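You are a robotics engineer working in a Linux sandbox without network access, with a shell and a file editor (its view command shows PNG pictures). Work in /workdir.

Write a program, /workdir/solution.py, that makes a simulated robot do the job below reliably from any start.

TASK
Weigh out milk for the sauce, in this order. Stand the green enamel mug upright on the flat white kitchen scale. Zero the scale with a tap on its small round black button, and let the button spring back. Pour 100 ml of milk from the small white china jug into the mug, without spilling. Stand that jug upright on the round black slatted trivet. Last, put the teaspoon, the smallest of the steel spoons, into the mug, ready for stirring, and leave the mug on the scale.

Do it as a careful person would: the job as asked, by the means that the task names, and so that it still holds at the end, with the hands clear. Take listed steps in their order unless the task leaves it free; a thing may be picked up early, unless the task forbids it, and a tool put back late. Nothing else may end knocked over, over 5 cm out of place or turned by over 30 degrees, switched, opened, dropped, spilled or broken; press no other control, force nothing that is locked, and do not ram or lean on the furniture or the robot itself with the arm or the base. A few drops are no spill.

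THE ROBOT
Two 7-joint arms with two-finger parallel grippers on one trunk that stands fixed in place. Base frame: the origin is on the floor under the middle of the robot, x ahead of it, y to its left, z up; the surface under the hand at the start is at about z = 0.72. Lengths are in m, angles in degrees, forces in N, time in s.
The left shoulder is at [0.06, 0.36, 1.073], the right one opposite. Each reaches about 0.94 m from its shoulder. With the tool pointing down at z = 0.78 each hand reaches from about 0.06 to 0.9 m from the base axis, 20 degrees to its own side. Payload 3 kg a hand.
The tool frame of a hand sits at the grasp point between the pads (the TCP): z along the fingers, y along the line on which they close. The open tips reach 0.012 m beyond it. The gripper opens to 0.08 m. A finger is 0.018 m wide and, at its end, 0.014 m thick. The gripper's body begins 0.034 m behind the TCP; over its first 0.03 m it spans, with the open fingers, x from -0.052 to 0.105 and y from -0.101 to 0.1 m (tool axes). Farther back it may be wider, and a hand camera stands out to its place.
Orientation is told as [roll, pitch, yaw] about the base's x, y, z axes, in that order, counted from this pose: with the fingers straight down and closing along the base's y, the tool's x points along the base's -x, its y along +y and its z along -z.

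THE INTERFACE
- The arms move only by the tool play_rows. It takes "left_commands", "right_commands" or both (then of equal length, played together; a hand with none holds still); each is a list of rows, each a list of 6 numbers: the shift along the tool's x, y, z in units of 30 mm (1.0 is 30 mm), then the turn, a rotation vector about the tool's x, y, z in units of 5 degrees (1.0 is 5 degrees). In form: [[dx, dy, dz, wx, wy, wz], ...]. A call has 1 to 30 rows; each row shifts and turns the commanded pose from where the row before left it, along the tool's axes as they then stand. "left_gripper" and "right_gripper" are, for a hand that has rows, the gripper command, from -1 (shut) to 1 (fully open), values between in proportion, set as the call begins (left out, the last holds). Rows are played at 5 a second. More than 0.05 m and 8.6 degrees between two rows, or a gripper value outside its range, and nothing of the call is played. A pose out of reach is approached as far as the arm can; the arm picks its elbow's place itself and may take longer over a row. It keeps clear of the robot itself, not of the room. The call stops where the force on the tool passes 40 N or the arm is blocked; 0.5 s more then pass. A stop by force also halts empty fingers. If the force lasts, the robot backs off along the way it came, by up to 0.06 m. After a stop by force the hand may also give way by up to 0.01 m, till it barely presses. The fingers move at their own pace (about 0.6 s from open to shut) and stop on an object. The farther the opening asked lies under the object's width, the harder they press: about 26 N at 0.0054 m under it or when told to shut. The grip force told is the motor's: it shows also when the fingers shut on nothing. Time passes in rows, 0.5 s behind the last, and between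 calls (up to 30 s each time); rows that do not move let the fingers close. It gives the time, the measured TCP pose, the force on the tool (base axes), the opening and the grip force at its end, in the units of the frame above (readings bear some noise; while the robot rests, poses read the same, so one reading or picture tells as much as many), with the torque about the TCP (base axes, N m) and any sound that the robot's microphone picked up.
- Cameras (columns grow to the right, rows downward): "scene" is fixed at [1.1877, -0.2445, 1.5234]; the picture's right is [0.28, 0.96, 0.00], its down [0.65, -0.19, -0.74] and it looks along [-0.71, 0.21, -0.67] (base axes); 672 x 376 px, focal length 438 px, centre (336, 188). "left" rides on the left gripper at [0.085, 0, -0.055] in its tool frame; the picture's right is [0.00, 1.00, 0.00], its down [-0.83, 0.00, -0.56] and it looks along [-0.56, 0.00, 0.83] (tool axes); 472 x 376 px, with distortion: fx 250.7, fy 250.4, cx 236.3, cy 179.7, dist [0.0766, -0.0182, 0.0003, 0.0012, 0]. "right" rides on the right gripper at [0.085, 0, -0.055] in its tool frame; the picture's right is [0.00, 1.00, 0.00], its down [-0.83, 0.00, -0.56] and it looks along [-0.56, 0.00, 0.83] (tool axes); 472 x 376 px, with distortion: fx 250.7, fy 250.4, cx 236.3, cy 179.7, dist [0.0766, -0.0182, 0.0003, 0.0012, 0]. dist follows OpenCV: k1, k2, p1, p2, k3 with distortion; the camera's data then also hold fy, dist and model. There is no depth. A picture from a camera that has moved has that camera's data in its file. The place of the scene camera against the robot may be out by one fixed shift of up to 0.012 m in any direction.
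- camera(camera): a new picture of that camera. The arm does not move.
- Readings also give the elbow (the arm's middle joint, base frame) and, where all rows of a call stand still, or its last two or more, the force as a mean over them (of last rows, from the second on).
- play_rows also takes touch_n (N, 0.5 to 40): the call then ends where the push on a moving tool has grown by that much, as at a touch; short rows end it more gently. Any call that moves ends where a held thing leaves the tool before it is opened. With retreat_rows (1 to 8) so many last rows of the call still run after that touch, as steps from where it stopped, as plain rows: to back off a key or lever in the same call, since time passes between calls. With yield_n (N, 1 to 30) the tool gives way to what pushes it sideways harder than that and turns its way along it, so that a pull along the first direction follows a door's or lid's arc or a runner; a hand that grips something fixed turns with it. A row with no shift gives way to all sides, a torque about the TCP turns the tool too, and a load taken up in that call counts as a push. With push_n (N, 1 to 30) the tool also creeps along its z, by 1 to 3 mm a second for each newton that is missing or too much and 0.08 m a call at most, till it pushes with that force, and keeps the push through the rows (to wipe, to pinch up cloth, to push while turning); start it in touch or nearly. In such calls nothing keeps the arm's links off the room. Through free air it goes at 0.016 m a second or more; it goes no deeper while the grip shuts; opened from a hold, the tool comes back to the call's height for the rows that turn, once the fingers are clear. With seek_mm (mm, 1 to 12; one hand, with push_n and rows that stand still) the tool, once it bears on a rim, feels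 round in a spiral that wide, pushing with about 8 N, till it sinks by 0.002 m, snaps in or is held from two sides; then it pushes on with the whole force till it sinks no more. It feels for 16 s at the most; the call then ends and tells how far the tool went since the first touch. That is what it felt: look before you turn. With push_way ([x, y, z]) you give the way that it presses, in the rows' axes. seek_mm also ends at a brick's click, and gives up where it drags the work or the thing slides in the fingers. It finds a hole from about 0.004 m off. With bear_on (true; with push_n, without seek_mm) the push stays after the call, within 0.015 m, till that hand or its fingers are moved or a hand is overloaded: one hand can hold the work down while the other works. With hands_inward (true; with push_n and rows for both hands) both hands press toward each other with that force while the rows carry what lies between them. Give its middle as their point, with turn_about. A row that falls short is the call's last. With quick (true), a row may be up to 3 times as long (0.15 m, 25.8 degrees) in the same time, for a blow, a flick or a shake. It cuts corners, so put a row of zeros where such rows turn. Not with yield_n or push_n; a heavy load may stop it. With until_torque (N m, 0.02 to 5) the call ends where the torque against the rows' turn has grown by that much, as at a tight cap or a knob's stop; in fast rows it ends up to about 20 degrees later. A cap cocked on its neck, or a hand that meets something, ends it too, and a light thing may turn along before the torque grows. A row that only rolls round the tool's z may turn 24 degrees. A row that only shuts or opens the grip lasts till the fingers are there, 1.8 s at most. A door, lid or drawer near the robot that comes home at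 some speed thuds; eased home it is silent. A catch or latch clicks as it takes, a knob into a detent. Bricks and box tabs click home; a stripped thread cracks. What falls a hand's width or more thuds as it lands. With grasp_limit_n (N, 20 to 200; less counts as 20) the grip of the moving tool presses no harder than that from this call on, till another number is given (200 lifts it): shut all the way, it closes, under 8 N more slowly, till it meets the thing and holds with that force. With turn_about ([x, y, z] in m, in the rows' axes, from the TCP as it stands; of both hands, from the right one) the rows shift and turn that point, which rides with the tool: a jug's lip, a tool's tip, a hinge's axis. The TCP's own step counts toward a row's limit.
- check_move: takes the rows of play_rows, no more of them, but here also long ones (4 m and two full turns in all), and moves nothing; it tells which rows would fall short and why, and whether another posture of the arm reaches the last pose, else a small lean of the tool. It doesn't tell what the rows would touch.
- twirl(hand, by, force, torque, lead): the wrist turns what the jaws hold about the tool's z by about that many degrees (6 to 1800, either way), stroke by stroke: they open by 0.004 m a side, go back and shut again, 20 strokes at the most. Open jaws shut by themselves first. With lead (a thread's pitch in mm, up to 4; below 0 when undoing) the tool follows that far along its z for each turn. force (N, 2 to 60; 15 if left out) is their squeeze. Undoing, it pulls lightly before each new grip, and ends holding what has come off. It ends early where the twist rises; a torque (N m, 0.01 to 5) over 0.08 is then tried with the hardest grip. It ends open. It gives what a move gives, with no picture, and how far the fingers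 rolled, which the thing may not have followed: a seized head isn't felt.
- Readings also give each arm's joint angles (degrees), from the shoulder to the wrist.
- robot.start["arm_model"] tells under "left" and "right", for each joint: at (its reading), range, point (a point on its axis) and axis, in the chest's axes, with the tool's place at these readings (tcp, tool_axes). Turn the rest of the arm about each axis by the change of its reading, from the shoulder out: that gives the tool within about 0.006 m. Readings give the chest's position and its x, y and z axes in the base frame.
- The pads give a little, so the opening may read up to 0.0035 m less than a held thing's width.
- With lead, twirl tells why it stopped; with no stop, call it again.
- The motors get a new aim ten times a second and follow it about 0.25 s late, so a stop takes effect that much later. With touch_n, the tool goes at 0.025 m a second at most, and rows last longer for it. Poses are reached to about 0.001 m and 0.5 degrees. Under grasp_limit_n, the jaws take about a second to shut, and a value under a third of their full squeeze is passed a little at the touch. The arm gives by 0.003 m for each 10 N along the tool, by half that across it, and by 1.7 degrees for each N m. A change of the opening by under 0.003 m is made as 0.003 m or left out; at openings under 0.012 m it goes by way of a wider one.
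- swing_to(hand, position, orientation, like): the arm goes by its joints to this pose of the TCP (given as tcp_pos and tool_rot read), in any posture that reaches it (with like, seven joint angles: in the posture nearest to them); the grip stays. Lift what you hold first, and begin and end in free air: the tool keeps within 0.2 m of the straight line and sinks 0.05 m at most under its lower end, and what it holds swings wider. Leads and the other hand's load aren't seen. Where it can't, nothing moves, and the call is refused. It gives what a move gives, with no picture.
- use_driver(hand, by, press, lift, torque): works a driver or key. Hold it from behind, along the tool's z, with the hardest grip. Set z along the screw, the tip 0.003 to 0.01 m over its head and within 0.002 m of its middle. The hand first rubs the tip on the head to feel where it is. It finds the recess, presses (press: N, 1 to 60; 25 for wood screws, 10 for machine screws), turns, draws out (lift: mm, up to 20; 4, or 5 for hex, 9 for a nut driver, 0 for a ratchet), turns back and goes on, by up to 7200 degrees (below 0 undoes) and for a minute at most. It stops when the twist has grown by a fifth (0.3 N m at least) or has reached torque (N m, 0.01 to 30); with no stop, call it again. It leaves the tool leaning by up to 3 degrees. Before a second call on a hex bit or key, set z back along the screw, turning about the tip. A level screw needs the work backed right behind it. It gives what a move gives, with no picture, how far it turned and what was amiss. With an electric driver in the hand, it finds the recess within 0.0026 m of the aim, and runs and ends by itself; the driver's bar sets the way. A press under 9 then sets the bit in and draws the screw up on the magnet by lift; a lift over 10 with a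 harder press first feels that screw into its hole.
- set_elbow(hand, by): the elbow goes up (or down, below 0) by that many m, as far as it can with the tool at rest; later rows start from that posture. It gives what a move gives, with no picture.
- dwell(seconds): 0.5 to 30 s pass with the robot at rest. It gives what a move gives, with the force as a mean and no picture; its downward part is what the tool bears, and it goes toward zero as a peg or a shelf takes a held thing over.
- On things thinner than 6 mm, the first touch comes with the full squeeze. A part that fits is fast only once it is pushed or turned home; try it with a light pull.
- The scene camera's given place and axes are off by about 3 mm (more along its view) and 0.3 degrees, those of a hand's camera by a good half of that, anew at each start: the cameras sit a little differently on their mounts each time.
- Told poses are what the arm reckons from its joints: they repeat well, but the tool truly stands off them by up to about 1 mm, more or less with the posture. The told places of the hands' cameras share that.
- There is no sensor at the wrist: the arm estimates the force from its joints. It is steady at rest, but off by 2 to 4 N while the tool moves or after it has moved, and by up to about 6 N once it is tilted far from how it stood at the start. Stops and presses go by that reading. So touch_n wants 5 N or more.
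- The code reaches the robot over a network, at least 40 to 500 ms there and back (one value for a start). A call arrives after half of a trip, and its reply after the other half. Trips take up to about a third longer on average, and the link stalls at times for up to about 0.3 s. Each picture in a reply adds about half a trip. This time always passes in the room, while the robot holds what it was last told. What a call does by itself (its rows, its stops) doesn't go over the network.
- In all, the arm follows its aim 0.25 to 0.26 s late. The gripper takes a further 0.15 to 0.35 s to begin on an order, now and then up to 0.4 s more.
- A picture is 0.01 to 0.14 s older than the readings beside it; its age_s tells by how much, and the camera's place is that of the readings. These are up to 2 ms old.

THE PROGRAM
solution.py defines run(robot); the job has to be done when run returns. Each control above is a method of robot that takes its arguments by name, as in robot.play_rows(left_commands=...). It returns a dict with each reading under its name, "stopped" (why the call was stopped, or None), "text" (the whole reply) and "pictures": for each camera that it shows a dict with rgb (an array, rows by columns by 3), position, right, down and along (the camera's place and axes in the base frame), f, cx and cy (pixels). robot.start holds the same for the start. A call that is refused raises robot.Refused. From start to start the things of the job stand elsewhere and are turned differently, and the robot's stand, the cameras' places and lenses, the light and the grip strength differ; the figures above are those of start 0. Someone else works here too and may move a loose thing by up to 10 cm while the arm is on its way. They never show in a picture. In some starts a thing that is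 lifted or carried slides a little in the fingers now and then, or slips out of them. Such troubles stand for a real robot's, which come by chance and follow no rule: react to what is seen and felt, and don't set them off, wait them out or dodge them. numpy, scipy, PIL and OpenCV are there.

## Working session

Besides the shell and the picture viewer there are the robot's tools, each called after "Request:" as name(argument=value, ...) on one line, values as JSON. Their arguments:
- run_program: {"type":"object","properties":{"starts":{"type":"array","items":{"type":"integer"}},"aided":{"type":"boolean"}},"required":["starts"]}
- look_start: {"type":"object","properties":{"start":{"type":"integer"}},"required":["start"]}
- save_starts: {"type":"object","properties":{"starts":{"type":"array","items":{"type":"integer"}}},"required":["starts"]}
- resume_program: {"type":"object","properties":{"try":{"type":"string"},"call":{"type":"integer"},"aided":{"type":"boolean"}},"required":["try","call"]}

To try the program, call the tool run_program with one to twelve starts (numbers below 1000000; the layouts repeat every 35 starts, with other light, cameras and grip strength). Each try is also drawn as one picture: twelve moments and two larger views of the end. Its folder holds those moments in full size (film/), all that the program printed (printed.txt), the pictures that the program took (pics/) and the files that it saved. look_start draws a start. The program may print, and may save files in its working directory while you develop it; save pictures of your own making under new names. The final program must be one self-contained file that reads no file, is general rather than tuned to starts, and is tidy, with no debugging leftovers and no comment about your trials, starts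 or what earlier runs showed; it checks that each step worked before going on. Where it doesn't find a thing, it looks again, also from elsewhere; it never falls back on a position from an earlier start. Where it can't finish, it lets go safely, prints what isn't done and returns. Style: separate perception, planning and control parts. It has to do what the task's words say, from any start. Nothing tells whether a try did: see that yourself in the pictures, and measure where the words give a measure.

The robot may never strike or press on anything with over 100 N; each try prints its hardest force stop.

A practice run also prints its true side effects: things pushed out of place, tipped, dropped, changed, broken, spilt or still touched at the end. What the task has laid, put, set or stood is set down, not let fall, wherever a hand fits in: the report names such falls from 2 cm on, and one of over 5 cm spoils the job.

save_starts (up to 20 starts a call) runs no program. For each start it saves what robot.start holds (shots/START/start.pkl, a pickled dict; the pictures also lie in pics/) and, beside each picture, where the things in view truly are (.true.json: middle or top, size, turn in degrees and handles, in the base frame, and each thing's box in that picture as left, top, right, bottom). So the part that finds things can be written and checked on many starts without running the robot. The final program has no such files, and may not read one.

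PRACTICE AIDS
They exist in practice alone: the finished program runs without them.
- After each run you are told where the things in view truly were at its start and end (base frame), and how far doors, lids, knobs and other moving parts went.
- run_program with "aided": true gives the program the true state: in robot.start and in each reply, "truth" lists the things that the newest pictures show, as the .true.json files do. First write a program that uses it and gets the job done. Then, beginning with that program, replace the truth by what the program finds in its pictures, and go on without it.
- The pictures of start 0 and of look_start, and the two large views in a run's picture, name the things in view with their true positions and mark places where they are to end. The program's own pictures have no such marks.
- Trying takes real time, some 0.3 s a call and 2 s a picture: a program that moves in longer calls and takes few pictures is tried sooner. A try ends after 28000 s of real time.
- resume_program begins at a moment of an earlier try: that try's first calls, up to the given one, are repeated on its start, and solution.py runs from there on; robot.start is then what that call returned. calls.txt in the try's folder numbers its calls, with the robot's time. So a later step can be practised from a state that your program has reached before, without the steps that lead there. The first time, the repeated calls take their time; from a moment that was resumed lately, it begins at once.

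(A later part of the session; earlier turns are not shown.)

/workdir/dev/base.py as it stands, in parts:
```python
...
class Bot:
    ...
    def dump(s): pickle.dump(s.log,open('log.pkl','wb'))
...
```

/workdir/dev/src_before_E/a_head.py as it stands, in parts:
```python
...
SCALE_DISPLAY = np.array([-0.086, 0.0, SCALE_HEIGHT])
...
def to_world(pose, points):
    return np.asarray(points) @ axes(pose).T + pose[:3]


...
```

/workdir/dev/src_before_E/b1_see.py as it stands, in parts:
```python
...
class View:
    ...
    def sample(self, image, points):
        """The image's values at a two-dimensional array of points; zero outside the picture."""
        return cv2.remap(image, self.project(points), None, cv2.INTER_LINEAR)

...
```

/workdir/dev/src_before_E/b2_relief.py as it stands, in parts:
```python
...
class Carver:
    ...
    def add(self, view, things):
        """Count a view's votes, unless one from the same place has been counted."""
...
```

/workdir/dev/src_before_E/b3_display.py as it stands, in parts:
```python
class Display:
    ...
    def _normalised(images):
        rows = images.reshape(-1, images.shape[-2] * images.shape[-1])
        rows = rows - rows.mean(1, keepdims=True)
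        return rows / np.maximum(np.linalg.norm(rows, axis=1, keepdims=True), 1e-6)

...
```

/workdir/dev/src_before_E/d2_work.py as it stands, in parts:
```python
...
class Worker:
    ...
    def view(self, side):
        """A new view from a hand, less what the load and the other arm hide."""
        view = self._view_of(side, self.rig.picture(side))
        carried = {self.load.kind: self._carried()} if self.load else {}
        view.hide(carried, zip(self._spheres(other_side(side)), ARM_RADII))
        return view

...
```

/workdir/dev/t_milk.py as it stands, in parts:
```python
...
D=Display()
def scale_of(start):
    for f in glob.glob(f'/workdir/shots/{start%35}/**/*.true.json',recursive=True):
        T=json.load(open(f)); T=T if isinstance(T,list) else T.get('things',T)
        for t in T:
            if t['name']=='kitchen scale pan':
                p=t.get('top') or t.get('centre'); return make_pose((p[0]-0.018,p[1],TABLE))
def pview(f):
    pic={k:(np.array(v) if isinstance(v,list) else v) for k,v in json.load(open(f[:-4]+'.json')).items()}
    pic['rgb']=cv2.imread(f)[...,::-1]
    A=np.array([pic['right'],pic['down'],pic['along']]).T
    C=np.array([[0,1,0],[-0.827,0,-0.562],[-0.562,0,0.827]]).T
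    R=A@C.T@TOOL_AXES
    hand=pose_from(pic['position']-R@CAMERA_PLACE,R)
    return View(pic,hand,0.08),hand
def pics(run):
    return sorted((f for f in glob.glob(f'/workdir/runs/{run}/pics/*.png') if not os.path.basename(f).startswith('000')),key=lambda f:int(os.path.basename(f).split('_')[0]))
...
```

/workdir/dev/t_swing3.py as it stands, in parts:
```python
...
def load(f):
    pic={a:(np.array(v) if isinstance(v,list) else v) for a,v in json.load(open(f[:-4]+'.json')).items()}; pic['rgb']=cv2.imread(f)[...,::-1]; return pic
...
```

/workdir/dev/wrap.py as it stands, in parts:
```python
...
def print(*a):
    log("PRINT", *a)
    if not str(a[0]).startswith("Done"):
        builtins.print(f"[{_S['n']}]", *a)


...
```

View /workdir/view/b.png

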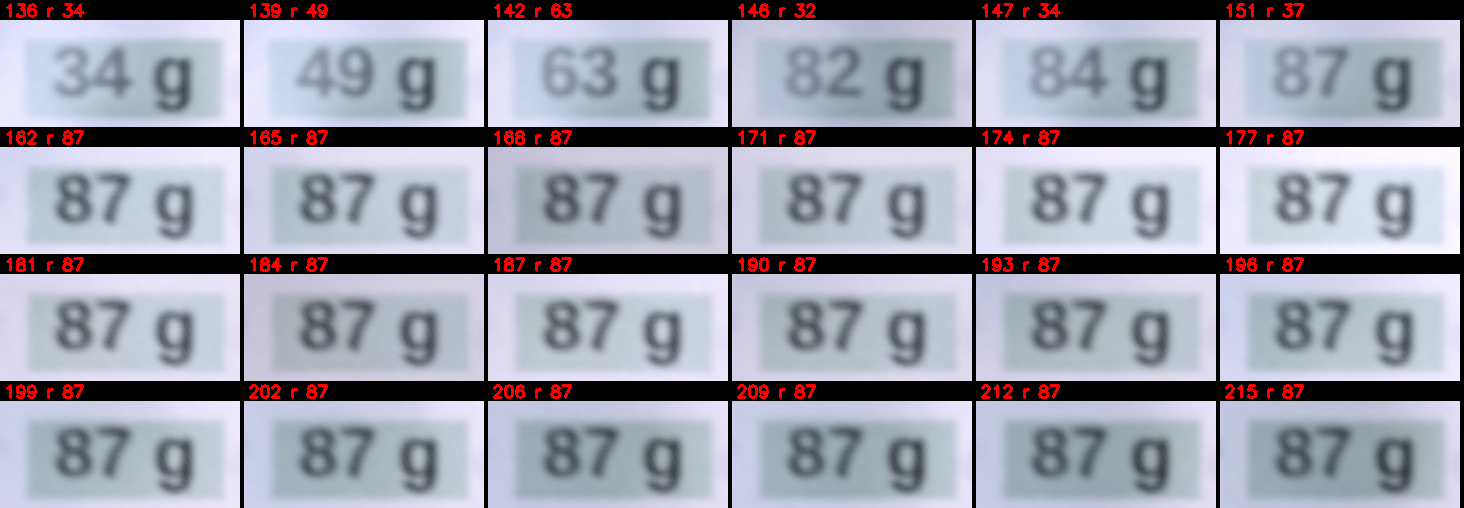

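```bash
cd /workdir/dev && cat > t_ocr3.py <<'EOF'
from t_milk import *
def grey_of(view,scale):
    shape=np.add(D.SHAPE,2*D.LEEWAY)
    down,right=(np.indices(shape)-(shape[:,None,None]-1)/2)*D.PIXEL
    return view.sample(view.rgb,to_world(scale,SCALE_DISPLAY+np.dstack([-down,-right,0*down]))).mean(2)
if not os.path.exists('/tmp/greys.pkl'):
    G=[]
    for d in sorted(sum([glob.glob(f'/workdir/runs/{p}*') for p in ('031','040','041','045','030')],[])):
        run=os.path.basename(d); sc=scale_of(int(run.split('start')[1]))
        for f in pics(run):
            if np.linalg.norm(np.array(json.load(open(f[:-4]+'.json'))['position'])-to_world(sc,SCALE_DISPLAY))<0.36:
                G.append((run[:3]+run[9:]+':'+os.path.basename(f)[:3],grey_of(pview(f)[0],sc)))
    pickle.dump(G,open('/tmp/greys.pkl','wb'))
G=pickle.load(open('/tmp/greys.pkl','rb'))
def rd(grey,floor,size=15):
    ink=1-grey/np.maximum(ndimage.grey_closing(grey,13),1)
    if floor:
        depth=ndimage.uniform_filter1d(ndimage.maximum_filter1d(ink[D.LEEWAY*2:-D.LEEWAY*2].max(0),size),7)
        ink=ink/np.maximum(depth,floor*depth.max()+1e-6)
    s=(D._normalised(np.lib.stride_tricks.sliding_window_view(ink,D.SHAPE))@D.patterns.T).max(0)
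    o=np.argsort(-s); return D.VALUES[o[0]],s[o[0]],s[o[0]]-s[o[1]]
base=np.array([rd(g,0) for _,g in G]); ok=base[:,1]>0.85
print(len(G),ok.sum(),'score',np.percentile(base[ok,1],[0,1,5,50]).round(3),'margin',np.percentile(base[ok,2],[0,1,5,50]).round(4))
for floor in (0.5,0.7):
    new=np.array([rd(g,floor) for _,g in G]); k=new[:,1]>0.85
    print(floor,k.sum(),'score',np.percentile(new[ok,1],[0,1,5,50]).round(3),'margin',np.percentile(new[ok,2],[0,1,5,50]).round(4))
    print([(G[i][0],int(base[i,0]),round(base[i,1],2).item(),int(new[i,0]),round(new[i,1],2).item()) for i in np.flatnonzero((ok!=k)|(ok&(base[:,0]!=new[:,0])))][:24])
EOF
time OMP_NUM_THREADS=2 python t_ocr3.py
```

```text
4130 1808 score [0.854 0.889 0.931 0.96 ] margin [0.0025 0.0081 0.0157 0.0333]
0.5 1806 score [0.796 0.898 0.93  0.958] margin [0.0073 0.0114 0.0165 0.0346]
[('030176:110', 0, 0.83, 0, 0.87), ('030176:111', 0, 0.82, 0, 0.86), ('030176:115', 0, 0.82, 0, 0.87), ('040101:026', 0, 0.88, 0, 0.83), ('0411018:096', 0, 0.89, 0, 0.82), ('0411018:099', 0, 0.89, 0, 0.81), ('0411018:102', 0, 0.88, 0, 0.82), ('0411018:105', 0, 0.88, 0, 0.8), ('0411019:045', 0, 0.85, 0, 0.84), ('0451024:108', 0, 0.88, 0, 0.83), ('0451024:112', 7, 0.81, 0, 0.85), ('0451024:113', 7, 0.81, 0, 0.86), ('0451052:146', 32, 0.89, 82, 0.95), ('0451052:147', 34, 0.88, 84, 0.95), ('0451052:151', 37, 0.89, 87, 0.95)]
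0.7 1812 score [0.856 0.905 0.931 0.959] margin [0.0018 0.0113 0.0166 0.0342]
[('030176:110', 0, 0.83, 0, 0.85), ('030176:111', 0, 0.82, 0, 0.85), ('030176:115', 0, 0.82, 0, 0.85), ('0311010:020', 0, 0.83, 0, 0.86), ('0451052:146', 32, 0.89, 82, 0.93), ('0451052:147', 34, 0.88, 84, 0.92), ('0451052:151', 37, 0.89, 87, 0.93)]
real	3m3.040s
user	5m9.677s
sys	0m2.033s
```

```bash
cd /workdir; ls; ls src dev; wc -l src/*; cat build.sh
```

```text
build.sh
dev
pics
runs
shots
solution.py
src
start0
view
dev:
am.py
base.py
chk.py
data.py
e1.py
e2.py
e3.py
e4.py
final_v1.py
final_v2.py
final_v3.py
kin.py
lg.sh
lib.py
pk.py
runlib.py
s1.py
sheet.py
spoonheld.py
src_before_B
src_before_C
src_before_D
src_before_E
src_onscale
sub.py
surveys.py
t_1002.py
t_1002b.py
t_1002c.py
t_1028.py
t_aside.py
t_base.py
t_bea.py
t_block.py
t_cam.py
t_col.py
t_disp.py
t_final.py
t_fing.py
t_flaky.py
t_flip.py
t_floor.py
t_fp.py
t_fp2.py
t_gl.py
t_glob.py
t_grain.py
t_hand.py
t_handle.py
t_handle2.py
t_handle3.py
t_hit.py
t_hold.py
t_hold2.py
t_inp.py
t_inp2.py
t_l11.py
t_legs.py
t_lens.py
t_m.py
t_milk.py
t_mug.py
t_mugset.py
t_mugsurvey.py
t_mugtrack.py
t_ocr.py
t_ocr2.py
t_ocr3.py
t_onscale.py
t_ov.py
t_pad.py
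t_pad2.py
t_pad3.py
t_plan.py
t_plan2.py
t_pourlog.py
t_pourpics.py
t_rank.py
t_rel.py
t_rel2.py
t_rel3.py
t_search.py
t_sg.py
t_sg2.py
t_shape.py
t_shape2.py
t_show.py
t_skew.py
t_slides.py
t_sp.py
t_spoonlog.py
t_spoonset.py
t_spoonvet.py
t_spot.py
t_spot2.py
t_state.py
t_surv.py
t_sw.py
t_swing.py
t_swing2.py
t_swing3.py
t_sz.py
t_tmp.py
t_track.py
t_trivet.py
t_two.py
t_x.py
t_yaw.py
tr.py
truthlib.py
unused.py
v_pics.py
wrap.py
x_drop.py
x_margin.py
x_margin2.py
x_margin3.py
x_resume.py
x_width.py
xm.sh

src:
a_head.py
b1_see.py
b2_relief.py
b3_display.py
b4_scene.py
c_plan.py
d1_rig.py
d2_work.py
d3_job.py
   206 src/a_head.py
   376 src/b1_see.py
   111 src/b2_relief.py
    61 src/b3_display.py
    69 src/b4_scene.py
   490 src/c_plan.py
   110 src/d1_rig.py
   290 src/d2_work.py
   220 src/d3_job.py
  1933 total
#!/bin/bash
# build.sh dev | final
cd /workdir
if [ "$1" = dev ]; then cat src/*.py dev/truthlib.py dev/wrap.py > solution.py; else cat src/*.py > solution.py; fi
python -c "import ast;ast.parse(open('solution.py').read())" && wc -l solution.py
```

```bash
cd /workdir; cat src/a_head.py src/b1_see.py
```

```text
"""Weigh out milk: mug onto the scale, tare, pour 100 ml, jug onto the trivet, teaspoon into the mug.

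A pose is [x, y, z, roll, pitch, yaw] in the base frame, in metres and degrees. A thing's frame
sits in the middle of its foot with z up; x points to the mug's handle, the jug's spout, the
spoon's bowl and away from the scale's display. The hand's frame sits at the TCP with z toward
the wrist and the camera on its -x side.
"""
from collections import namedtuple
from contextlib import suppress
from functools import cache, partial
from itertools import product

import cv2
import numpy as np
from scipy import ndimage
from scipy.interpolate import CubicSpline, interp1d
from scipy.spatial import cKDTree
from scipy.spatial.transform import Rotation, Slerp

# ======================================================================================
# Dimensions and geometry
# ======================================================================================

SIDES = ("left", "right")
TABLE = 0.72
MILK_GRAMS = 103  # 100 ml at 1.03 g/ml

MUG_WALL, MUG_RIM, MUG_HEIGHT, MUG_FLOOR = 0.040, 0.043, 0.080, 0.003
MUG_HANDLE = [(0.040, 0.066), (0.052, 0.070), (0.064, 0.067), (0.072, 0.057), (0.073, 0.047),
              (0.067, 0.035), (0.054, 0.026), (0.040, 0.023)]
JUG_PROFILE = [(0.028, 0.0), (0.0335, 0.016), (0.0375, 0.035), (0.0355, 0.052), (0.031, 0.070),
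               (0.0295, 0.080), (0.030, 0.090), (0.031, 0.100)]
JUG_HANDLE = [(-0.030, 0.083), (-0.044, 0.087), (-0.058, 0.083), (-0.068, 0.074), (-0.071, 0.063),
              (-0.066, 0.048), (-0.053, 0.034), (-0.037, 0.029)]
JUG_LIP = np.array([0.040, 0.0, 0.100])
# Along the spoon: x, half width, height.
SPOON_PROFILE = np.array([
    (-0.070, 0.0030, 0.001), (-0.066, 0.0045, 0.001), (-0.045, 0.0040, 0.003), (-0.010, 0.0028, 0.009),
    (0.015, 0.0022, 0.013), (0.023, 0.0030, 0.012), (0.028, 0.0085, 0.012), (0.036, 0.0128, 0.012),
    (0.046, 0.0143, 0.012), (0.056, 0.0128, 0.012), (0.064, 0.0090, 0.012), (0.070, 0.0020, 0.012)])
SCALE_HALF, SCALE_CORNER, SCALE_HEIGHT = (0.110, 0.085), 0.018, 0.018
SCALE_PAN = np.array([0.018, 0.0, SCALE_HEIGHT])
SCALE_BUTTON = np.array([-0.086, -0.055, SCALE_HEIGHT + 0.003])
SCALE_DISPLAY = np.array([-0.086, 0.0, SCALE_HEIGHT])
DISPLAY_HALF = (0.012, 0.030)
TRIVET_RADIUS, TRIVET_HEIGHT = 0.090, 0.018

TOOL_AXES = np.diag([-1.0, 1.0, -1.0])  # the robot's tool axes in the hand's frame
CAMERA_PLACE = np.array([-0.085, 0.0, 0.055])
CAMERA_SLANT = 34.2
FINGER_REACH = 0.012
FULL_OPENING = 0.08
UP = np.array([0.0, 0.0, 1.0])


class Setback(Exception):
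    """Something is not as expected; the step is to be taken up again."""


class Unfinished(Exception):
    """A step cannot be completed."""


def make_pose(position, roll=0.0, pitch=0.0, yaw=0.0):
    return np.array([*position, roll, pitch, yaw], float)


def axes(pose):
    """Rotation matrices of one pose or of an array of poses."""
    angles = np.radians(np.asarray(pose)[..., 3:])
    (cr, cp, cy), (sr, sp, sy) = np.moveaxis(np.cos(angles), -1, 0), np.moveaxis(np.sin(angles), -1, 0)
    cells = [cy * cp, cy * sp * sr - sy * cr, cy * sp * cr + sy * sr,
             sy * cp, sy * sp * sr + cy * cr, sy * sp * cr - cy * sr,
             -sp, cp * sr, cp * cr]
    return np.stack(cells, -1).reshape(angles.shape[:-1] + (3, 3))


def pose_from(position, matrix):
    angles = [np.arctan2(matrix[..., 2, 1], matrix[..., 2, 2]), -np.arcsin(np.clip(matrix[..., 2, 0], -1, 1)),
              np.arctan2(matrix[..., 1, 0], matrix[..., 0, 0])]
    return np.concatenate([position, np.degrees(np.stack(angles, -1))], -1)


def to_world(pose, points):
    return np.asarray(points) @ axes(pose).T + pose[:3]


def compose(outer, inner):
    """A pose given in the frame of another, or of each of an array of others, in the base frame."""
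    turn = axes(outer)
    return pose_from(outer[..., :3] + turn @ inner[:3], turn @ axes(inner))


def invert(pose):
    back = axes(pose).T
    return pose_from(-back @ pose[:3], back)


def raised(pose, by):
    return pose + [0, 0, by, 0, 0, 0]


def at_height(pose, z):
    return raised(pose, z - pose[2])


def at_yaw(pose, yaw):
    return np.r_[pose[:5], yaw]


def wrap(angle):
    return (angle + 180.0) % 360.0 - 180.0


def heading(angle):
    angle = np.radians(angle)
    return np.stack([np.cos(angle), np.sin(angle), np.zeros_like(angle)], -1)


def bearing(vector):
    return np.degrees(np.arctan2(vector[1], vector[0]))


def flat_distance(a, b):
    return np.hypot(a[0] - b[0], a[1] - b[1])


def angle_between(a, b):
    """Angle between the orientations of two poses; either may be an array of poses."""
    return np.degrees(np.arccos(np.clip(((axes(a) * axes(b)).sum((-2, -1)) - 1) / 2, -1, 1)))


def near(a, b, distance, angle):
    return np.linalg.norm(a[:3] - b[:3]) <= distance and angle_between(a, b) <= angle


def tilt_of(pose):
    return np.degrees(np.arccos(np.clip(axes(pose)[2, 2], -1, 1)))


def unwrapped(poses):
    """The poses as an array in which each angle follows the one before it the short way."""
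    path = np.array(poses, float)
    path[1:, 3:] = path[0, 3:] + np.cumsum(wrap(np.diff(path[:, 3:], axis=0)), axis=0)
    return path


def ring(radius, z, count=36):
    return radius * heading(np.arange(count) * 360.0 / count) + z * UP


def box_points(xs, ys, zs, spacing=0.008):
    """Points that cover the sides and the underside of a box."""
    ticks = [np.linspace(a, b, int(np.ceil(abs(b - a) / spacing)) + 1) for a, b in (xs, ys, zs)]
    points = np.array(list(product(*ticks)))
    return points[np.isin(points[:, 0], xs) | np.isin(points[:, 1], ys) | (points[:, 2] == zs[0])]


@cache
def finger_points(opening):
    inner = opening / 2
    one = np.vstack([box_points((-0.009, 0.009), (inner, inner + 0.014), (-FINGER_REACH, 0.012)),
                     box_points((-0.011, 0.011), (inner + 0.002, inner + 0.026), (0.016, 0.035))])
    return np.vstack([one, one * [1, -1, 1]])


def jug_ring(radius, z, count=36):
    """A level section of the jug's outside, drawn out to the spout near the top."""
    angles = wrap(np.arange(count) * 360.0 / count)
    spout = (JUG_LIP[0] - JUG_PROFILE[-1][0]) * np.clip((z - 0.078) / 0.022, 0, 1)
    return (radius + spout * np.exp(-(np.abs(angles) / 24.0) ** 1.6))[:, None] * heading(angles) + z * UP


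def handle_points(curve, half_width):
    return np.array([(x, y, z) for x, z in curve for y in (-half_width, half_width)])


HAND_BODY = np.vstack([box_points((-0.031, 0.031), (-0.103, 0.103), (0.035, 0.105), 0.012),
                       box_points((0.031, 0.052), (-0.021, 0.021), (0.043, 0.081)),
                       box_points((-0.106, -0.068), (-0.016, 0.016), (0.036, 0.082), 0.012),
                       box_points((-0.068, -0.031), (-0.006, 0.006), (0.062, 0.095), 0.012),
                       ring(0.05, 0.14, 12), ring(0.055, 0.2, 12)])
# The solid parts of each thing that is carried, as points in its own frame.
SOLIDS = {
    "mug": np.vstack([ring(MUG_WALL, 0), ring(MUG_RIM, MUG_HEIGHT), handle_points(MUG_HANDLE, 0.008)]),
    "jug": np.vstack([jug_ring(np.interp(z, *np.array(JUG_PROFILE).T[::-1]), z, 24)
                      for z in np.linspace(0, 0.1, 15)] + [handle_points(JUG_HANDLE, 0.008)]),
    "spoon": np.vstack([SPOON_PROFILE * [1, side, 1] for side in (-1, 1)] + [[0.046, 0, 0]]),
}

# Discs (x, y, radius, height) that cover each thing, seen from above.
FOOTPRINTS = {
    "mug": [(0, 0, MUG_RIM, MUG_HEIGHT), (0.050, 0, 0.012, 0.074), (0.066, 0, 0.012, 0.07)],
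    "jug": [(0, 0, 0.039, 0.1), (-0.046, 0, 0.012, 0.092), (-0.064, 0, 0.012, 0.087)],
    "spoon": [(x, 0, 0.008, 0.012) for x in np.arange(-0.065, 0.03, 0.01)] + [(0.048, 0, 0.02, 0.014)],
    "scale": [(x, y, 0.043, SCALE_HEIGHT) for x in np.linspace(-0.074, 0.074, 5) for y in (-0.048, 0, 0.048)],
    "trivet": [(0, 0, TRIVET_RADIUS, TRIVET_HEIGHT)],
}
# Discs (radius, height over the thing's foot) that cover a carried thing and the hand, seen from below.
UNDERSIDES = {
    "mug": [(0.045, 0), (0.08, 0.02), (0.12, 0.045), (0.15, 0.085)],
    "jug": [(0.042, 0), (0.078, 0.024), (0.115, 0.115)],
    "spoon": [(0.08, 0), (0.155, 0.025)],
}


# ======================================================================================
# Perception
# ======================================================================================

class View:
    """A picture from a hand's camera, with the geometry to look up points of the room in it."""

    def __init__(self, picture, hand, opening, camera_offset=(0, 0, 0)):
        self.origin = picture["position"] + axes(hand) @ camera_offset
        self.axes = np.array([picture[name] for name in ("right", "down", "along")], float)
        self.focal = np.array([picture["f"], picture.get("fy", picture["f"])], float)
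        self.centre = np.array([picture["cx"], picture["cy"]], float) - 0.5
        self.lens = [float(k) for k in picture.get("dist", np.zeros(5))]
        self.rgb = np.asarray(picture["rgb"], np.float32)
        red, green, blue = np.moveaxis(np.log(cv2.GaussianBlur(self.rgb, (0, 0), 0.6) + 6), 2, 0)
        shown = np.ones(red.shape, np.float32)
        for side, piece in product((1, -1), FINGER_PIECES):
            corners = self.project(to_world(hand, (piece + [0, opening / 2, 0]) * [1, side, 1]))
            cv2.fillConvexPoly(shown, cv2.convexHull(corners.round().astype(np.int32)), 0)
        # Coolness, greenness and lightness; their differences do not depend on the light's colour.
        self.tones = np.dstack([blue - red, green - (red + blue) / 2, (red + green + blue) / 3,
                                cv2.erode(shown, np.ones((5, 5)))])
        self.wood = self._find_wood()

    def _find_wood(self):
        """Mask of the bare table top, which is the warmest of the tones that cover much of it."""
        tones = self.sample(self.tones, Relief.places[60:150:2, 40:260:2] + TABLE * UP).reshape(-1, 4)
        tones = tones if tones[:, 3].sum() > 600 else self.tones[::4, ::4].reshape(-1, 4)
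        tones = tones[tones[:, 3] > 0.999]
        typical = np.median(tones[np.abs(tones[:, 0] - np.percentile(tones[:, 0], 30)) < 0.07], axis=0)
        cool, green, light, _ = np.moveaxis(cv2.GaussianBlur(self.tones, (0, 0), 0.7) - typical, 2, 0)
        return ((cool > -0.24) & (cool < 0.14) & (np.abs(green) < 0.07) & (light > -0.9)).astype(np.float32)

    def project(self, points):
        local = ((points - self.origin) @ self.axes.T).astype(np.float32)
        x, y = np.moveaxis(np.clip(local[..., :2] / np.maximum(local[..., 2:], 1e-3), -1.3, 1.3), -1, 0)
        k1, k2, p1, p2, k3 = self.lens
        rr = x * x + y * y
        gain = 1 + rr * (k1 + rr * (k2 + rr * k3)) + 2 * (p1 * y + p2 * x)
        return (np.stack([x * gain + p2 * rr, y * gain + p1 * rr], -1) * self.focal + self.centre).astype(np.float32)

    def sample(self, image, points):
        """The image's values at a two-dimensional array of points; zero outside the picture."""
        return cv2.remap(image, self.project(points), None, cv2.INTER_LINEAR)

    def silhouette(self, things, balls=()):
        """Mask of the pixels that the things and the balls (centre, radius) cover, with a margin."""
        shapes = [to_world(pose, outline.pieces) for kind, pose in things.items() for outline in OUTLINES[kind]]
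        shapes += [[centre + radius * BALL] for centre, radius in balls
                   if (centre - self.origin) @ self.axes[2] > radius]
        mask = np.zeros(self.wood.shape, np.uint8)
        for shape in shapes:
            for piece in self.project(np.array(shape)):
                cv2.fillConvexPoly(mask, cv2.convexHull(piece.round().astype(np.int32)), 1)
        return cv2.dilate(mask, np.ones((9, 9))) > 0

    def hide(self, things, balls=()):
        """Leave what the things and the balls cover out of all further look-ups."""
        self.tones[self.silhouette(things, balls), 3] = 0

    def verdicts(self, things):
        """For each pixel: -1 for bare table, 1 for clutter, 0 for the fingers and the known things."""
        other = ndimage.binary_opening(self.wood < 0.5, np.ones((2, 2)))
        other |= ndimage.binary_fill_holes(ndimage.binary_closing(other, iterations=2))
        return (np.where(other, ~self.silhouette(things), -1) * (self.tones[..., 3] > 0.5)).astype(np.float32)

    def pixel_size(self, point):
        return np.linalg.norm(point[:3] - self.origin) / self.focal[0]

    def outline(self, pieces, spacing):
        """Points on the outline of a union of convex pieces, and the outward directions there."""
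        local = (pieces - self.origin) @ self.axes.T
        depth = np.maximum(local[..., 2], 0.01)
        flat = np.clip(local[..., :2] / depth[..., None], -3, 3)
        low, high = np.clip([flat.min((0, 1)), flat.max((0, 1))], -1.1, 1.1)
        zoom = 400 / max((high - low).max(), 0.01)
        canvas = np.zeros((408, 408), np.uint8)
        for piece in ((flat - low) * zoom + 4) * 16:
            cv2.fillConvexPoly(canvas, cv2.convexHull(piece.astype(np.int32)), 1, shift=4)
        step = max(2, int(spacing / depth.mean() * zoom))
        found = [np.zeros((0, 4))]
        for chain in cv2.findContours(canvas, cv2.RETR_LIST, cv2.CHAIN_APPROX_NONE)[0]:
            chain = chain[:, 0]
            along = (np.roll(chain, -4, 0) - np.roll(chain, 4, 0))[::step]
            if len(chain) > 30:
                found.append(np.c_[(chain[::step] - 4) / zoom + low, -along[:, 1], along[:, 0]])
        found = np.vstack(found)
        nearest = cKDTree(flat.reshape(-1, 2)).query(found[:, :2])[1]
        points = np.c_[found[:, :2], np.ones(len(found))] * depth.reshape(-1, 1)[nearest]
        outward = found[:, 2:] / np.maximum(np.linalg.norm(found[:, 2:], axis=1, keepdims=True), 1e-6)
        return points @ self.axes + self.origin, outward @ self.axes[:2]


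def disc(radius):
    return cv2.getStructuringElement(cv2.MORPH_ELLIPSE, (2 * radius + 1, 2 * radius + 1))


def rings(count, *sections):
    return np.vstack([ring(radius, z, count) for radius, z in sections])


def joined(sections):
    """Convex pieces that link each section of a shape to the next."""
    return np.array([np.vstack(pair) for pair in zip(sections, sections[1:])])


def smoothed(curve):
    """Points along a smooth line through the points of a curve in the x-z plane."""
    knots = np.arange(len(curve))
    return np.insert(CubicSpline(knots, curve)(np.linspace(0, knots[-1], 2 * len(curve))), 1, 0, axis=1)


def strap(curve, half_width, half_thickness):
    """Pieces of a handle that follows such a curve."""
    blob = np.array([(x, y, z) for x, z, _ in ring(half_thickness, 0, 12) for y in (-half_width, half_width, 0)])
    return joined([blob + point for point in smoothed(curve)])


def slab(half, corner, low, high):
    arcs = ring(1, 0, 36) @ axes(make_pose((0, 0, 0), yaw=5)).T
    rim = corner * arcs + np.sign(arcs) * [half[0] - corner, half[1] - corner, 0]
    rim = np.vstack([np.linspace(a, b, 6, endpoint=False) for a, b in zip(rim, np.roll(rim, -1, 0))])
    return joined([rim + low * UP, rim + high * UP])


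def hoop(radius, z, thickness):
    section = thickness * ring(1, 0, 12)[:, [0, 2, 1]] + [radius, 0, z]
    return joined([to_world(make_pose((0, 0, 0), yaw=yaw), section) for yaw in range(0, 361, 10)])


BALL = np.vstack([ring(np.sqrt(1 - z * z), z, 10) for z in (-0.9, -0.5, 0, 0.5, 0.9)])
OPEN_PAD = np.array(list(product((-0.0062, 0.0082), (0.0395, 0.0501), (-0.0118, 0.0047))))
FINGER_PIECES = [np.array(list(product((-0.009, 0.009), (0, 0.015), (-0.011, 0.012)))),
                 np.array([(x, y, z) for x in (-0.012, 0.012)
                           for y, z in ((0, 0.008), (0.017, 0), (0.031, 0.035), (0.033, 0.07), (0.003, 0.07))])]

# How tones rise from outside an outline to inside it: weights of coolness, greenness, lightness.
PALE, DARK, GREEN, ENAMEL, STEEL, SHADED, GLASS = np.array(
    [(4, 0, 1.5), (1, 0, -4), (1, 7, -0.8), (3, -10, 1.5), (6, 0, 0), (0, 0, -6), (5, 10, -4)], float)

# An outline is that of some convex pieces, with the tone step across it, how deep inside that tone
# is probed, and its share of the score. A beacon has pairs of points in and around a thing that
# serve from any side; tried on a grid of some spacing, it places the thing's anchor within the slack.
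Outline = namedtuple("Outline", "pieces tone depth share")
Beacon = namedtuple("Beacon", "inside outside tone spacing slack")
OUTLINES = {
    "mug": [Outline(np.vstack([joined([ring(MUG_WALL - 0.003, 0), ring(MUG_WALL, 0.006), ring(MUG_WALL, 0.04),
                                       ring(MUG_WALL, MUG_HEIGHT - 0.004), ring(MUG_RIM + 0.001, MUG_HEIGHT - 0.001)]),
                               strap(MUG_HANDLE, 0.006, 0.0012)]), GREEN, 0.003, 0.45),
            Outline(hoop(MUG_RIM, MUG_HEIGHT - 0.0007, 0.0014), DARK, 0.0014, 0.25),
            Outline(ring(MUG_RIM - 0.0014, MUG_HEIGHT)[None], ENAMEL, 0.008, 0.3)],
    "jug": [Outline(np.vstack([joined([jug_ring(radius, z) for radius, z in JUG_PROFILE]),
                               strap(JUG_HANDLE, 0.006, 0.0045)]), PALE, 0.004, 0.85),
            Outline(jug_ring(JUG_PROFILE[-1][0] - 0.003, 0.1)[None], SHADED, 0.002, 0.15)],
    "spoon": [Outline(joined([ring(1, 0, 8)[:, [2, 0, 1]] * [0, half, 0.001] + [x, 0, z] for x, half, z in part]),
                      STEEL, 0.002, 0.5) for part in (SPOON_PROFILE[:6], SPOON_PROFILE[5:])],
    "scale": [Outline(slab(SCALE_HALF, SCALE_CORNER, 0.004, SCALE_HEIGHT), PALE, 0.012, 0.76),
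              Outline((SCALE_BUTTON + ring(0.009, -0.0005))[None], DARK, 0.002, 0.12),
              Outline(SCALE_DISPLAY + slab(DISPLAY_HALF, 0.001, 0, 0), GLASS, 0.002, 0.12)],
    "trivet": [Outline(joined([ring(TRIVET_RADIUS, z, 72) for z in (TRIVET_HEIGHT - 0.006, TRIVET_HEIGHT)]),
                       DARK, 0.006, 1.0)],
    "pads": [Outline(np.array([OPEN_PAD, OPEN_PAD * [1, -1, 1]]), SHADED / 2, 0.003, 1.0)],
}
BEACONS = {
    "mug": [Beacon(rings(12, (0.037, 0.008), (0.04, 0.04), (0.04, 0.065), (0.043, 0.079)),
                   rings(12, (0.062, 0.0), (0.062, 0.04), (0.062, 0.085), (0.03, 0.08)),
                   np.array([1.5, 7.0, -1.5]), 0.008, 0.02),
            Beacon(rings(12, (0.043, 0.079), (0.043, 0.079)), rings(12, (0.037, 0.08), (0.049, 0.08)),
                   SHADED / 2, 0.003, 0.004)],
    "jug": [Beacon(rings(10, (0.026, 0.02), (0.026, 0.05), (0.026, 0.09)),
                   rings(10, (0.056, 0.0), (0.056, 0.05), (0.056, 0.11)), PALE, 0.008, 0.018)],
    "spoon": [Beacon(rings(12, (0.005, 0.01), (0.009, 0.01)), ring(0.029, 0.005, 24), STEEL, 0.005, 0.01)],
    "scale": [Beacon(rings(12, (0.04, 0.018), (0.072, 0.018)), ring(0.135, 0.0, 24), PALE, 0.008, 0.036)],
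    "trivet": [Beacon(ring(0.084, 0.016, 24), ring(0.105, 0.0, 24), DARK, 0.008, 0.015)],
}
ANCHORS = {kind: np.array([0.046 * (kind == "spoon"), 0, 0]) for kind in BEACONS}
Sighting = namedtuple("Sighting", "score pose")
UNSEEN = Sighting(0.0, np.zeros(6))


def best_of(sightings):
    return max(sightings, key=lambda sighting: sighting.score)


def contrast(view, inside, outside, weights):
    """For each row of point pairs: summed agreement with the expected tone steps, and pairs seen."""
    inner, outer = view.sample(view.tones, inside), view.sample(view.tones, outside)
    seen = np.minimum(inner[..., 3], outer[..., 3]) > 0.999
    return (np.tanh((inner - outer)[..., :3] @ weights) * seen).sum(-1), seen.sum(-1)


def outline_votes(kind, views, pose, reach, frame, shifts):
    """For each outline: its share, and for each shift its agreement and the part seen, in whole outlines."""
    turns = axes(frame) @ axes(shifts) @ axes(frame).T
    pivots = to_world(frame, shifts[:, :3])[:, None]
    for pieces, weights, depth, share in OUTLINES[kind]:
        votes, most = np.zeros((2, len(shifts))), 1
        for view in views:
            points, outward = view.outline(to_world(pose, pieces), max(0.002, reach / 2, 2.5 * view.pixel_size(pose)))
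            if len(points):
                width = max(reach, 1.2 * view.pixel_size(pose))
                pair = [(points + by * outward - frame[:3]) @ turns.transpose(0, 2, 1) + pivots
                        for by in (-min(width, depth), width)]
                votes += contrast(view, *pair, weights)
                most = max(most, len(points))
        yield share, *votes / most


def outline_scores(kind, views, pose, reach, frame=None, shifts=np.zeros((1, 6))):
    """How well the thing's outlines lie on edges, for each shift of its pose within the frame.

    An outline is marked down if much of it is out of view.
    """
    votes = outline_votes(kind, views, pose, reach, pose if frame is None else frame, shifts)
    return sum(share * agreement / np.maximum(seen, 0.65) for share, agreement, seen in votes)


def glimpse(kind, view, pose):
    """Scores of just the part of a thing that is in view, at its pose and elsewhere, and that part's size."""
    shifts = level_shifts(0.09, 61)
    here = np.hypot(*shifts.T[:2]) < 0.012
    votes = outline_votes(kind, [view], pose, 0.002 if kind == "mug" else 0.004, pose, shifts)
    agreement, seen = sum(share * np.array(pair) for share, *pair in votes)
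    part = seen[here].mean()
    scores = agreement / np.maximum(seen, max(part, 0.1))
    return scores[here].max(), scores[~here].max(), part


def fit(kind, views, pose, frame=None, free=(0, 1, 5), span=(0.012, 12.0), rounds=4):
    """Slide and turn a pose, along the free coordinates of a frame, till its outlines fit best."""
    free = free[:2] if kind == "trivet" else free
    grid = np.array(list(product(np.linspace(-1, 1, 7), repeat=len(free))))
    shifts = np.zeros((len(grid), 6))
    shifts[:, free] = grid * np.repeat(span, 3)[list(free)]
    for stage in range(rounds):
        pivot = pose if frame is None else frame
        scaled = shifts / 2.2 ** stage
        scores = outline_scores(kind, views, pose, max(0.0012, span[0] / 2.5 / 2 ** stage), pivot, scaled)
        weights = np.exp((scores - scores.max()) / 0.01)
        pose = compose(compose(pivot, weights @ scaled / weights.sum()), compose(invert(pivot), pose))
    return Sighting(outline_scores(kind, views, pose, 0.002)[0], pose)


def likely_places(kind, beacon, views, foot, centre, half):
    """The places within a box at which a beacon answers, the likeliest first."""
    xs, ys = (c + np.arange(-h, h, beacon.spacing) for c, h in zip(centre, half))
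    places = np.array(list(product(xs, ys, [foot])))
    agreement, seen = np.zeros((2, len(places)))
    for view, part in product(views, np.array_split(np.arange(len(places)), len(places) // 8000 + 1)):
        outside = places[part, None] + beacon.outside
        more, pairs = contrast(view, places[part, None] + beacon.inside, outside, beacon.tone)
        agreement[part] += more * (view.sample(view.wood, outside).mean(1) ** 2 if kind == "spoon" else 1)
        seen[part] += pairs
    scores = (agreement / (seen + 0.3 * len(beacon.inside))).reshape(len(xs), len(ys))
    peaks = np.flatnonzero((scores == ndimage.maximum_filter(scores, 7)) & (scores > 0.1))
    return places[peaks[np.argsort(-scores.flat[peaks])]]


def level_shifts(half, count):
    return np.pad(list(product(np.linspace(-half, half, count), repeat=2)), ((0, 0), (0, 4)))


def best_turns(kind, views, place, slack, count):
    """The best rough poses of a thing with its anchor near a place, each turned another way."""
    shifts = level_shifts(slack, 5)
    poses = [make_pose(place - ANCHORS[kind][0] * heading(yaw), yaw=yaw)
             for yaw in np.arange(0.0, 360, {"trivet": 360, "spoon": 8}.get(kind, 12))]
    table = np.array([outline_scores(kind, views, pose, slack / 2, pose, shifts) for pose in poses])
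    scores = table.max(1)
    scores[scores < ndimage.maximum_filter1d(scores, 5, mode="wrap")] = -1
    return [compose(poses[i], shifts[table[i].argmax()]) for i in np.argsort(-scores)[:count]]


def with_handle(views, mug, last=None):
    """The mug's pose, turned to where a thin green line shows beside it; as it last was if none does."""
    turns = np.linspace(at_yaw(mug, -180), at_yaw(mug, 180), 120, endpoint=False)
    lines = smoothed(MUG_HANDLE)[1:-1] @ axes(turns).transpose(0, 2, 1) + mug[:3]
    body = to_world(mug, rings(24, (MUG_WALL + 0.003, 0), (MUG_RIM + 0.002, MUG_HEIGHT)))
    scores = np.zeros(len(turns)) if last is None else 0.1 * np.exp(-(angle_between(last, turns) / 25) ** 2)
    for view in views:
        widest = disc(int(0.01 / view.pixel_size(raised(mug, 0.05))))
        thin = cv2.morphologyEx(cv2.GaussianBlur(view.tones[..., 1], (0, 0), 0.7), cv2.MORPH_TOPHAT, widest)
        shown = cv2.fillConvexPoly(view.tones[..., 3].copy(), cv2.convexHull(view.project(body).astype(np.int32)), 0)
        green = np.minimum(view.sample(cv2.dilate(thin, np.ones((3, 3))), lines) / 0.15, 1)
        scores += ((green - 0.4) * (view.sample(shown, lines) > 0.99)).mean(1)
    return turns[ndimage.uniform_filter1d(scores, 3, mode="wrap").argmax()]


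def doubt(kind, view, pose):
    """How much speaks for a look-alike.

    Such are a bigger spoon, whose steel goes on past an end of the teaspoon or beside its neck,
    a trivet without bare table around it, and a scale that turns its display away from the robot.
    """
    if kind == "spoon":
        past, *sides = (to_world(pose, [[(end * x, y, 0.005) for x in (0.078, 0.084, 0.09)] for end in (-1, 1)])
                        for y in (0, -0.025, 0.025))
        beside, afar = (to_world(pose, [list(product((0.004, 0.011, 0.018), (-y, y), (0.012,)))])
                        for y in (0.0035 + 2.2 * view.pixel_size(pose), 0.02))
        longer = np.min([contrast(view, past, side, STEEL)[0] for side in sides], 0).max() / 3
        return max(0, longer) + max(0, contrast(view, beside, afar, STEEL)[0][0] / 5)
    if kind == "trivet":
        around = to_world(pose, ring(TRIVET_RADIUS + 0.015, 0.01)[None])
        return (view.sample(view.tones, around)[..., 3] * (1 - view.sample(view.wood, around))).mean()
    return 0.3 * (kind == "scale" and abs(wrap(pose[5])) > 120)


def vetted(kind, views, sighting):
    doubts = sum(doubt(kind, view, sighting.pose) for view in views) / max(1, len(views))
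    return sighting._replace(score=sighting.score * max(0, 1 - 0.5 * doubts))


def refit(kind, view, pose):
    """The fit of a thing at about its place, turned as before unless another way fits clearly better."""
    kept = best_of(vetted(kind, [view], fit(kind, [view], pose, span=span)) for span in ((0.012, 12.0), (0.003, 3.0)))
    turn = best_turns(kind, [view], to_world(kept.pose, ANCHORS[kind]), 0.004, 1)[0]
    turned = vetted(kind, [view], fit(kind, [view], turn, span=(0.004, 9.0)))
    return turned if turned.score > kept.score + 0.04 else kept


def corroborated(kind, views, sighting):
    """Score a sighting by the two views that show it best, allowing each camera a small error of its own."""
    scores = sorted(vetted(kind, [view], fit(kind, [view], sighting.pose, span=(0.003, 2.0), rounds=2)).score
                    for view in views)
    return sighting._replace(score=np.mean(scores[-2:]))


def search(kind, views, foot=TABLE, centre=(0.58, 0.0), half=(0.42, 0.66), count=8):
    """The best fit of a thing that stands within a box, turned any way."""
    rough, sightings = [], [UNSEEN]
    for beacon in BEACONS[kind]:
        for place in likely_places(kind, beacon, views, foot, centre, half)[:count // len(BEACONS[kind])]:
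            around = place + ring(0.03, 0.02, 6)[None]
            showing = [view for view in views if view.sample(view.tones, around)[..., 3].any()]
            pose = best_turns(kind, showing, place, beacon.slack, 1)[0]
            sighting = fit(kind, showing, pose, span=(0.6 * beacon.slack, 9.0), rounds=3)
            rough.append((vetted(kind, showing, sighting), showing))
    for sighting, showing in sorted(rough, key=lambda pair: -pair[0].score)[:3]:
        turns = best_turns(kind, showing, to_world(sighting.pose, ANCHORS[kind]), 0.004, 2)
        sighting = best_of(vetted(kind, showing, fit(kind, showing, pose, span=(0.005, 9.0))) for pose in turns)
        sightings.append(corroborated(kind, views, sighting))
    return best_of(sightings)


def camera_offset(picture, hand, elsewhere):
    """How far, in the hand's frame, a camera sits from its told place, going by the open finger pads.

    A second picture, taken elsewhere, makes up for dark things behind the dark pads.
    """
    view = View(dict(picture, rgb=np.maximum(picture["rgb"], elsewhere["rgb"])), hand, FULL_OPENING)
    view.tones[..., 3] = 1
    pads = fit("pads", [view], hand, free=(0, 1, 2), rounds=5)
    return -to_world(invert(hand), pads.pose[:3]) * (pads.score > 0.5)


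def fit_hold(kind, view, hand, hold, margin):
    """The hand's pose in the frame of the thing it holds, which may have slid or swung between the pads.

    A change counts only if it betters the score by the margin. The jug may also have sagged till
    it hangs by its rim, which lets it swing any way.
    """
    def shifted(sag=0.0, swing=0.0):
        return compose(compose(hand, make_pose(-sag * UP, pitch=swing)), invert(hold))

    along_pads, across_pads = (0, 2, 4), (1, 3, 5)
    unchanged = Sighting(outline_scores(kind, [view], shifted(), 0.002)[0] + margin, shifted())
    changed = [fit(kind, [view], shifted(swing=swing), hand, along_pads, (0.009, 12.0), 5) for swing in (0, -16, 16)]
    best = best_of([unchanged, *changed])
    if kind == "jug" and best.score < 0.7:
        sagged = Sighting(0.0, shifted(sag=0.016))
        for free in (across_pads, along_pads) * 2:
            sagged = fit(kind, [view], sagged.pose, hand, free, (0.006, 9.0))
        best = sagged if sagged.score > best.score + 0.1 else best
    return Sighting(best.score, compose(invert(best.pose), hand))
```

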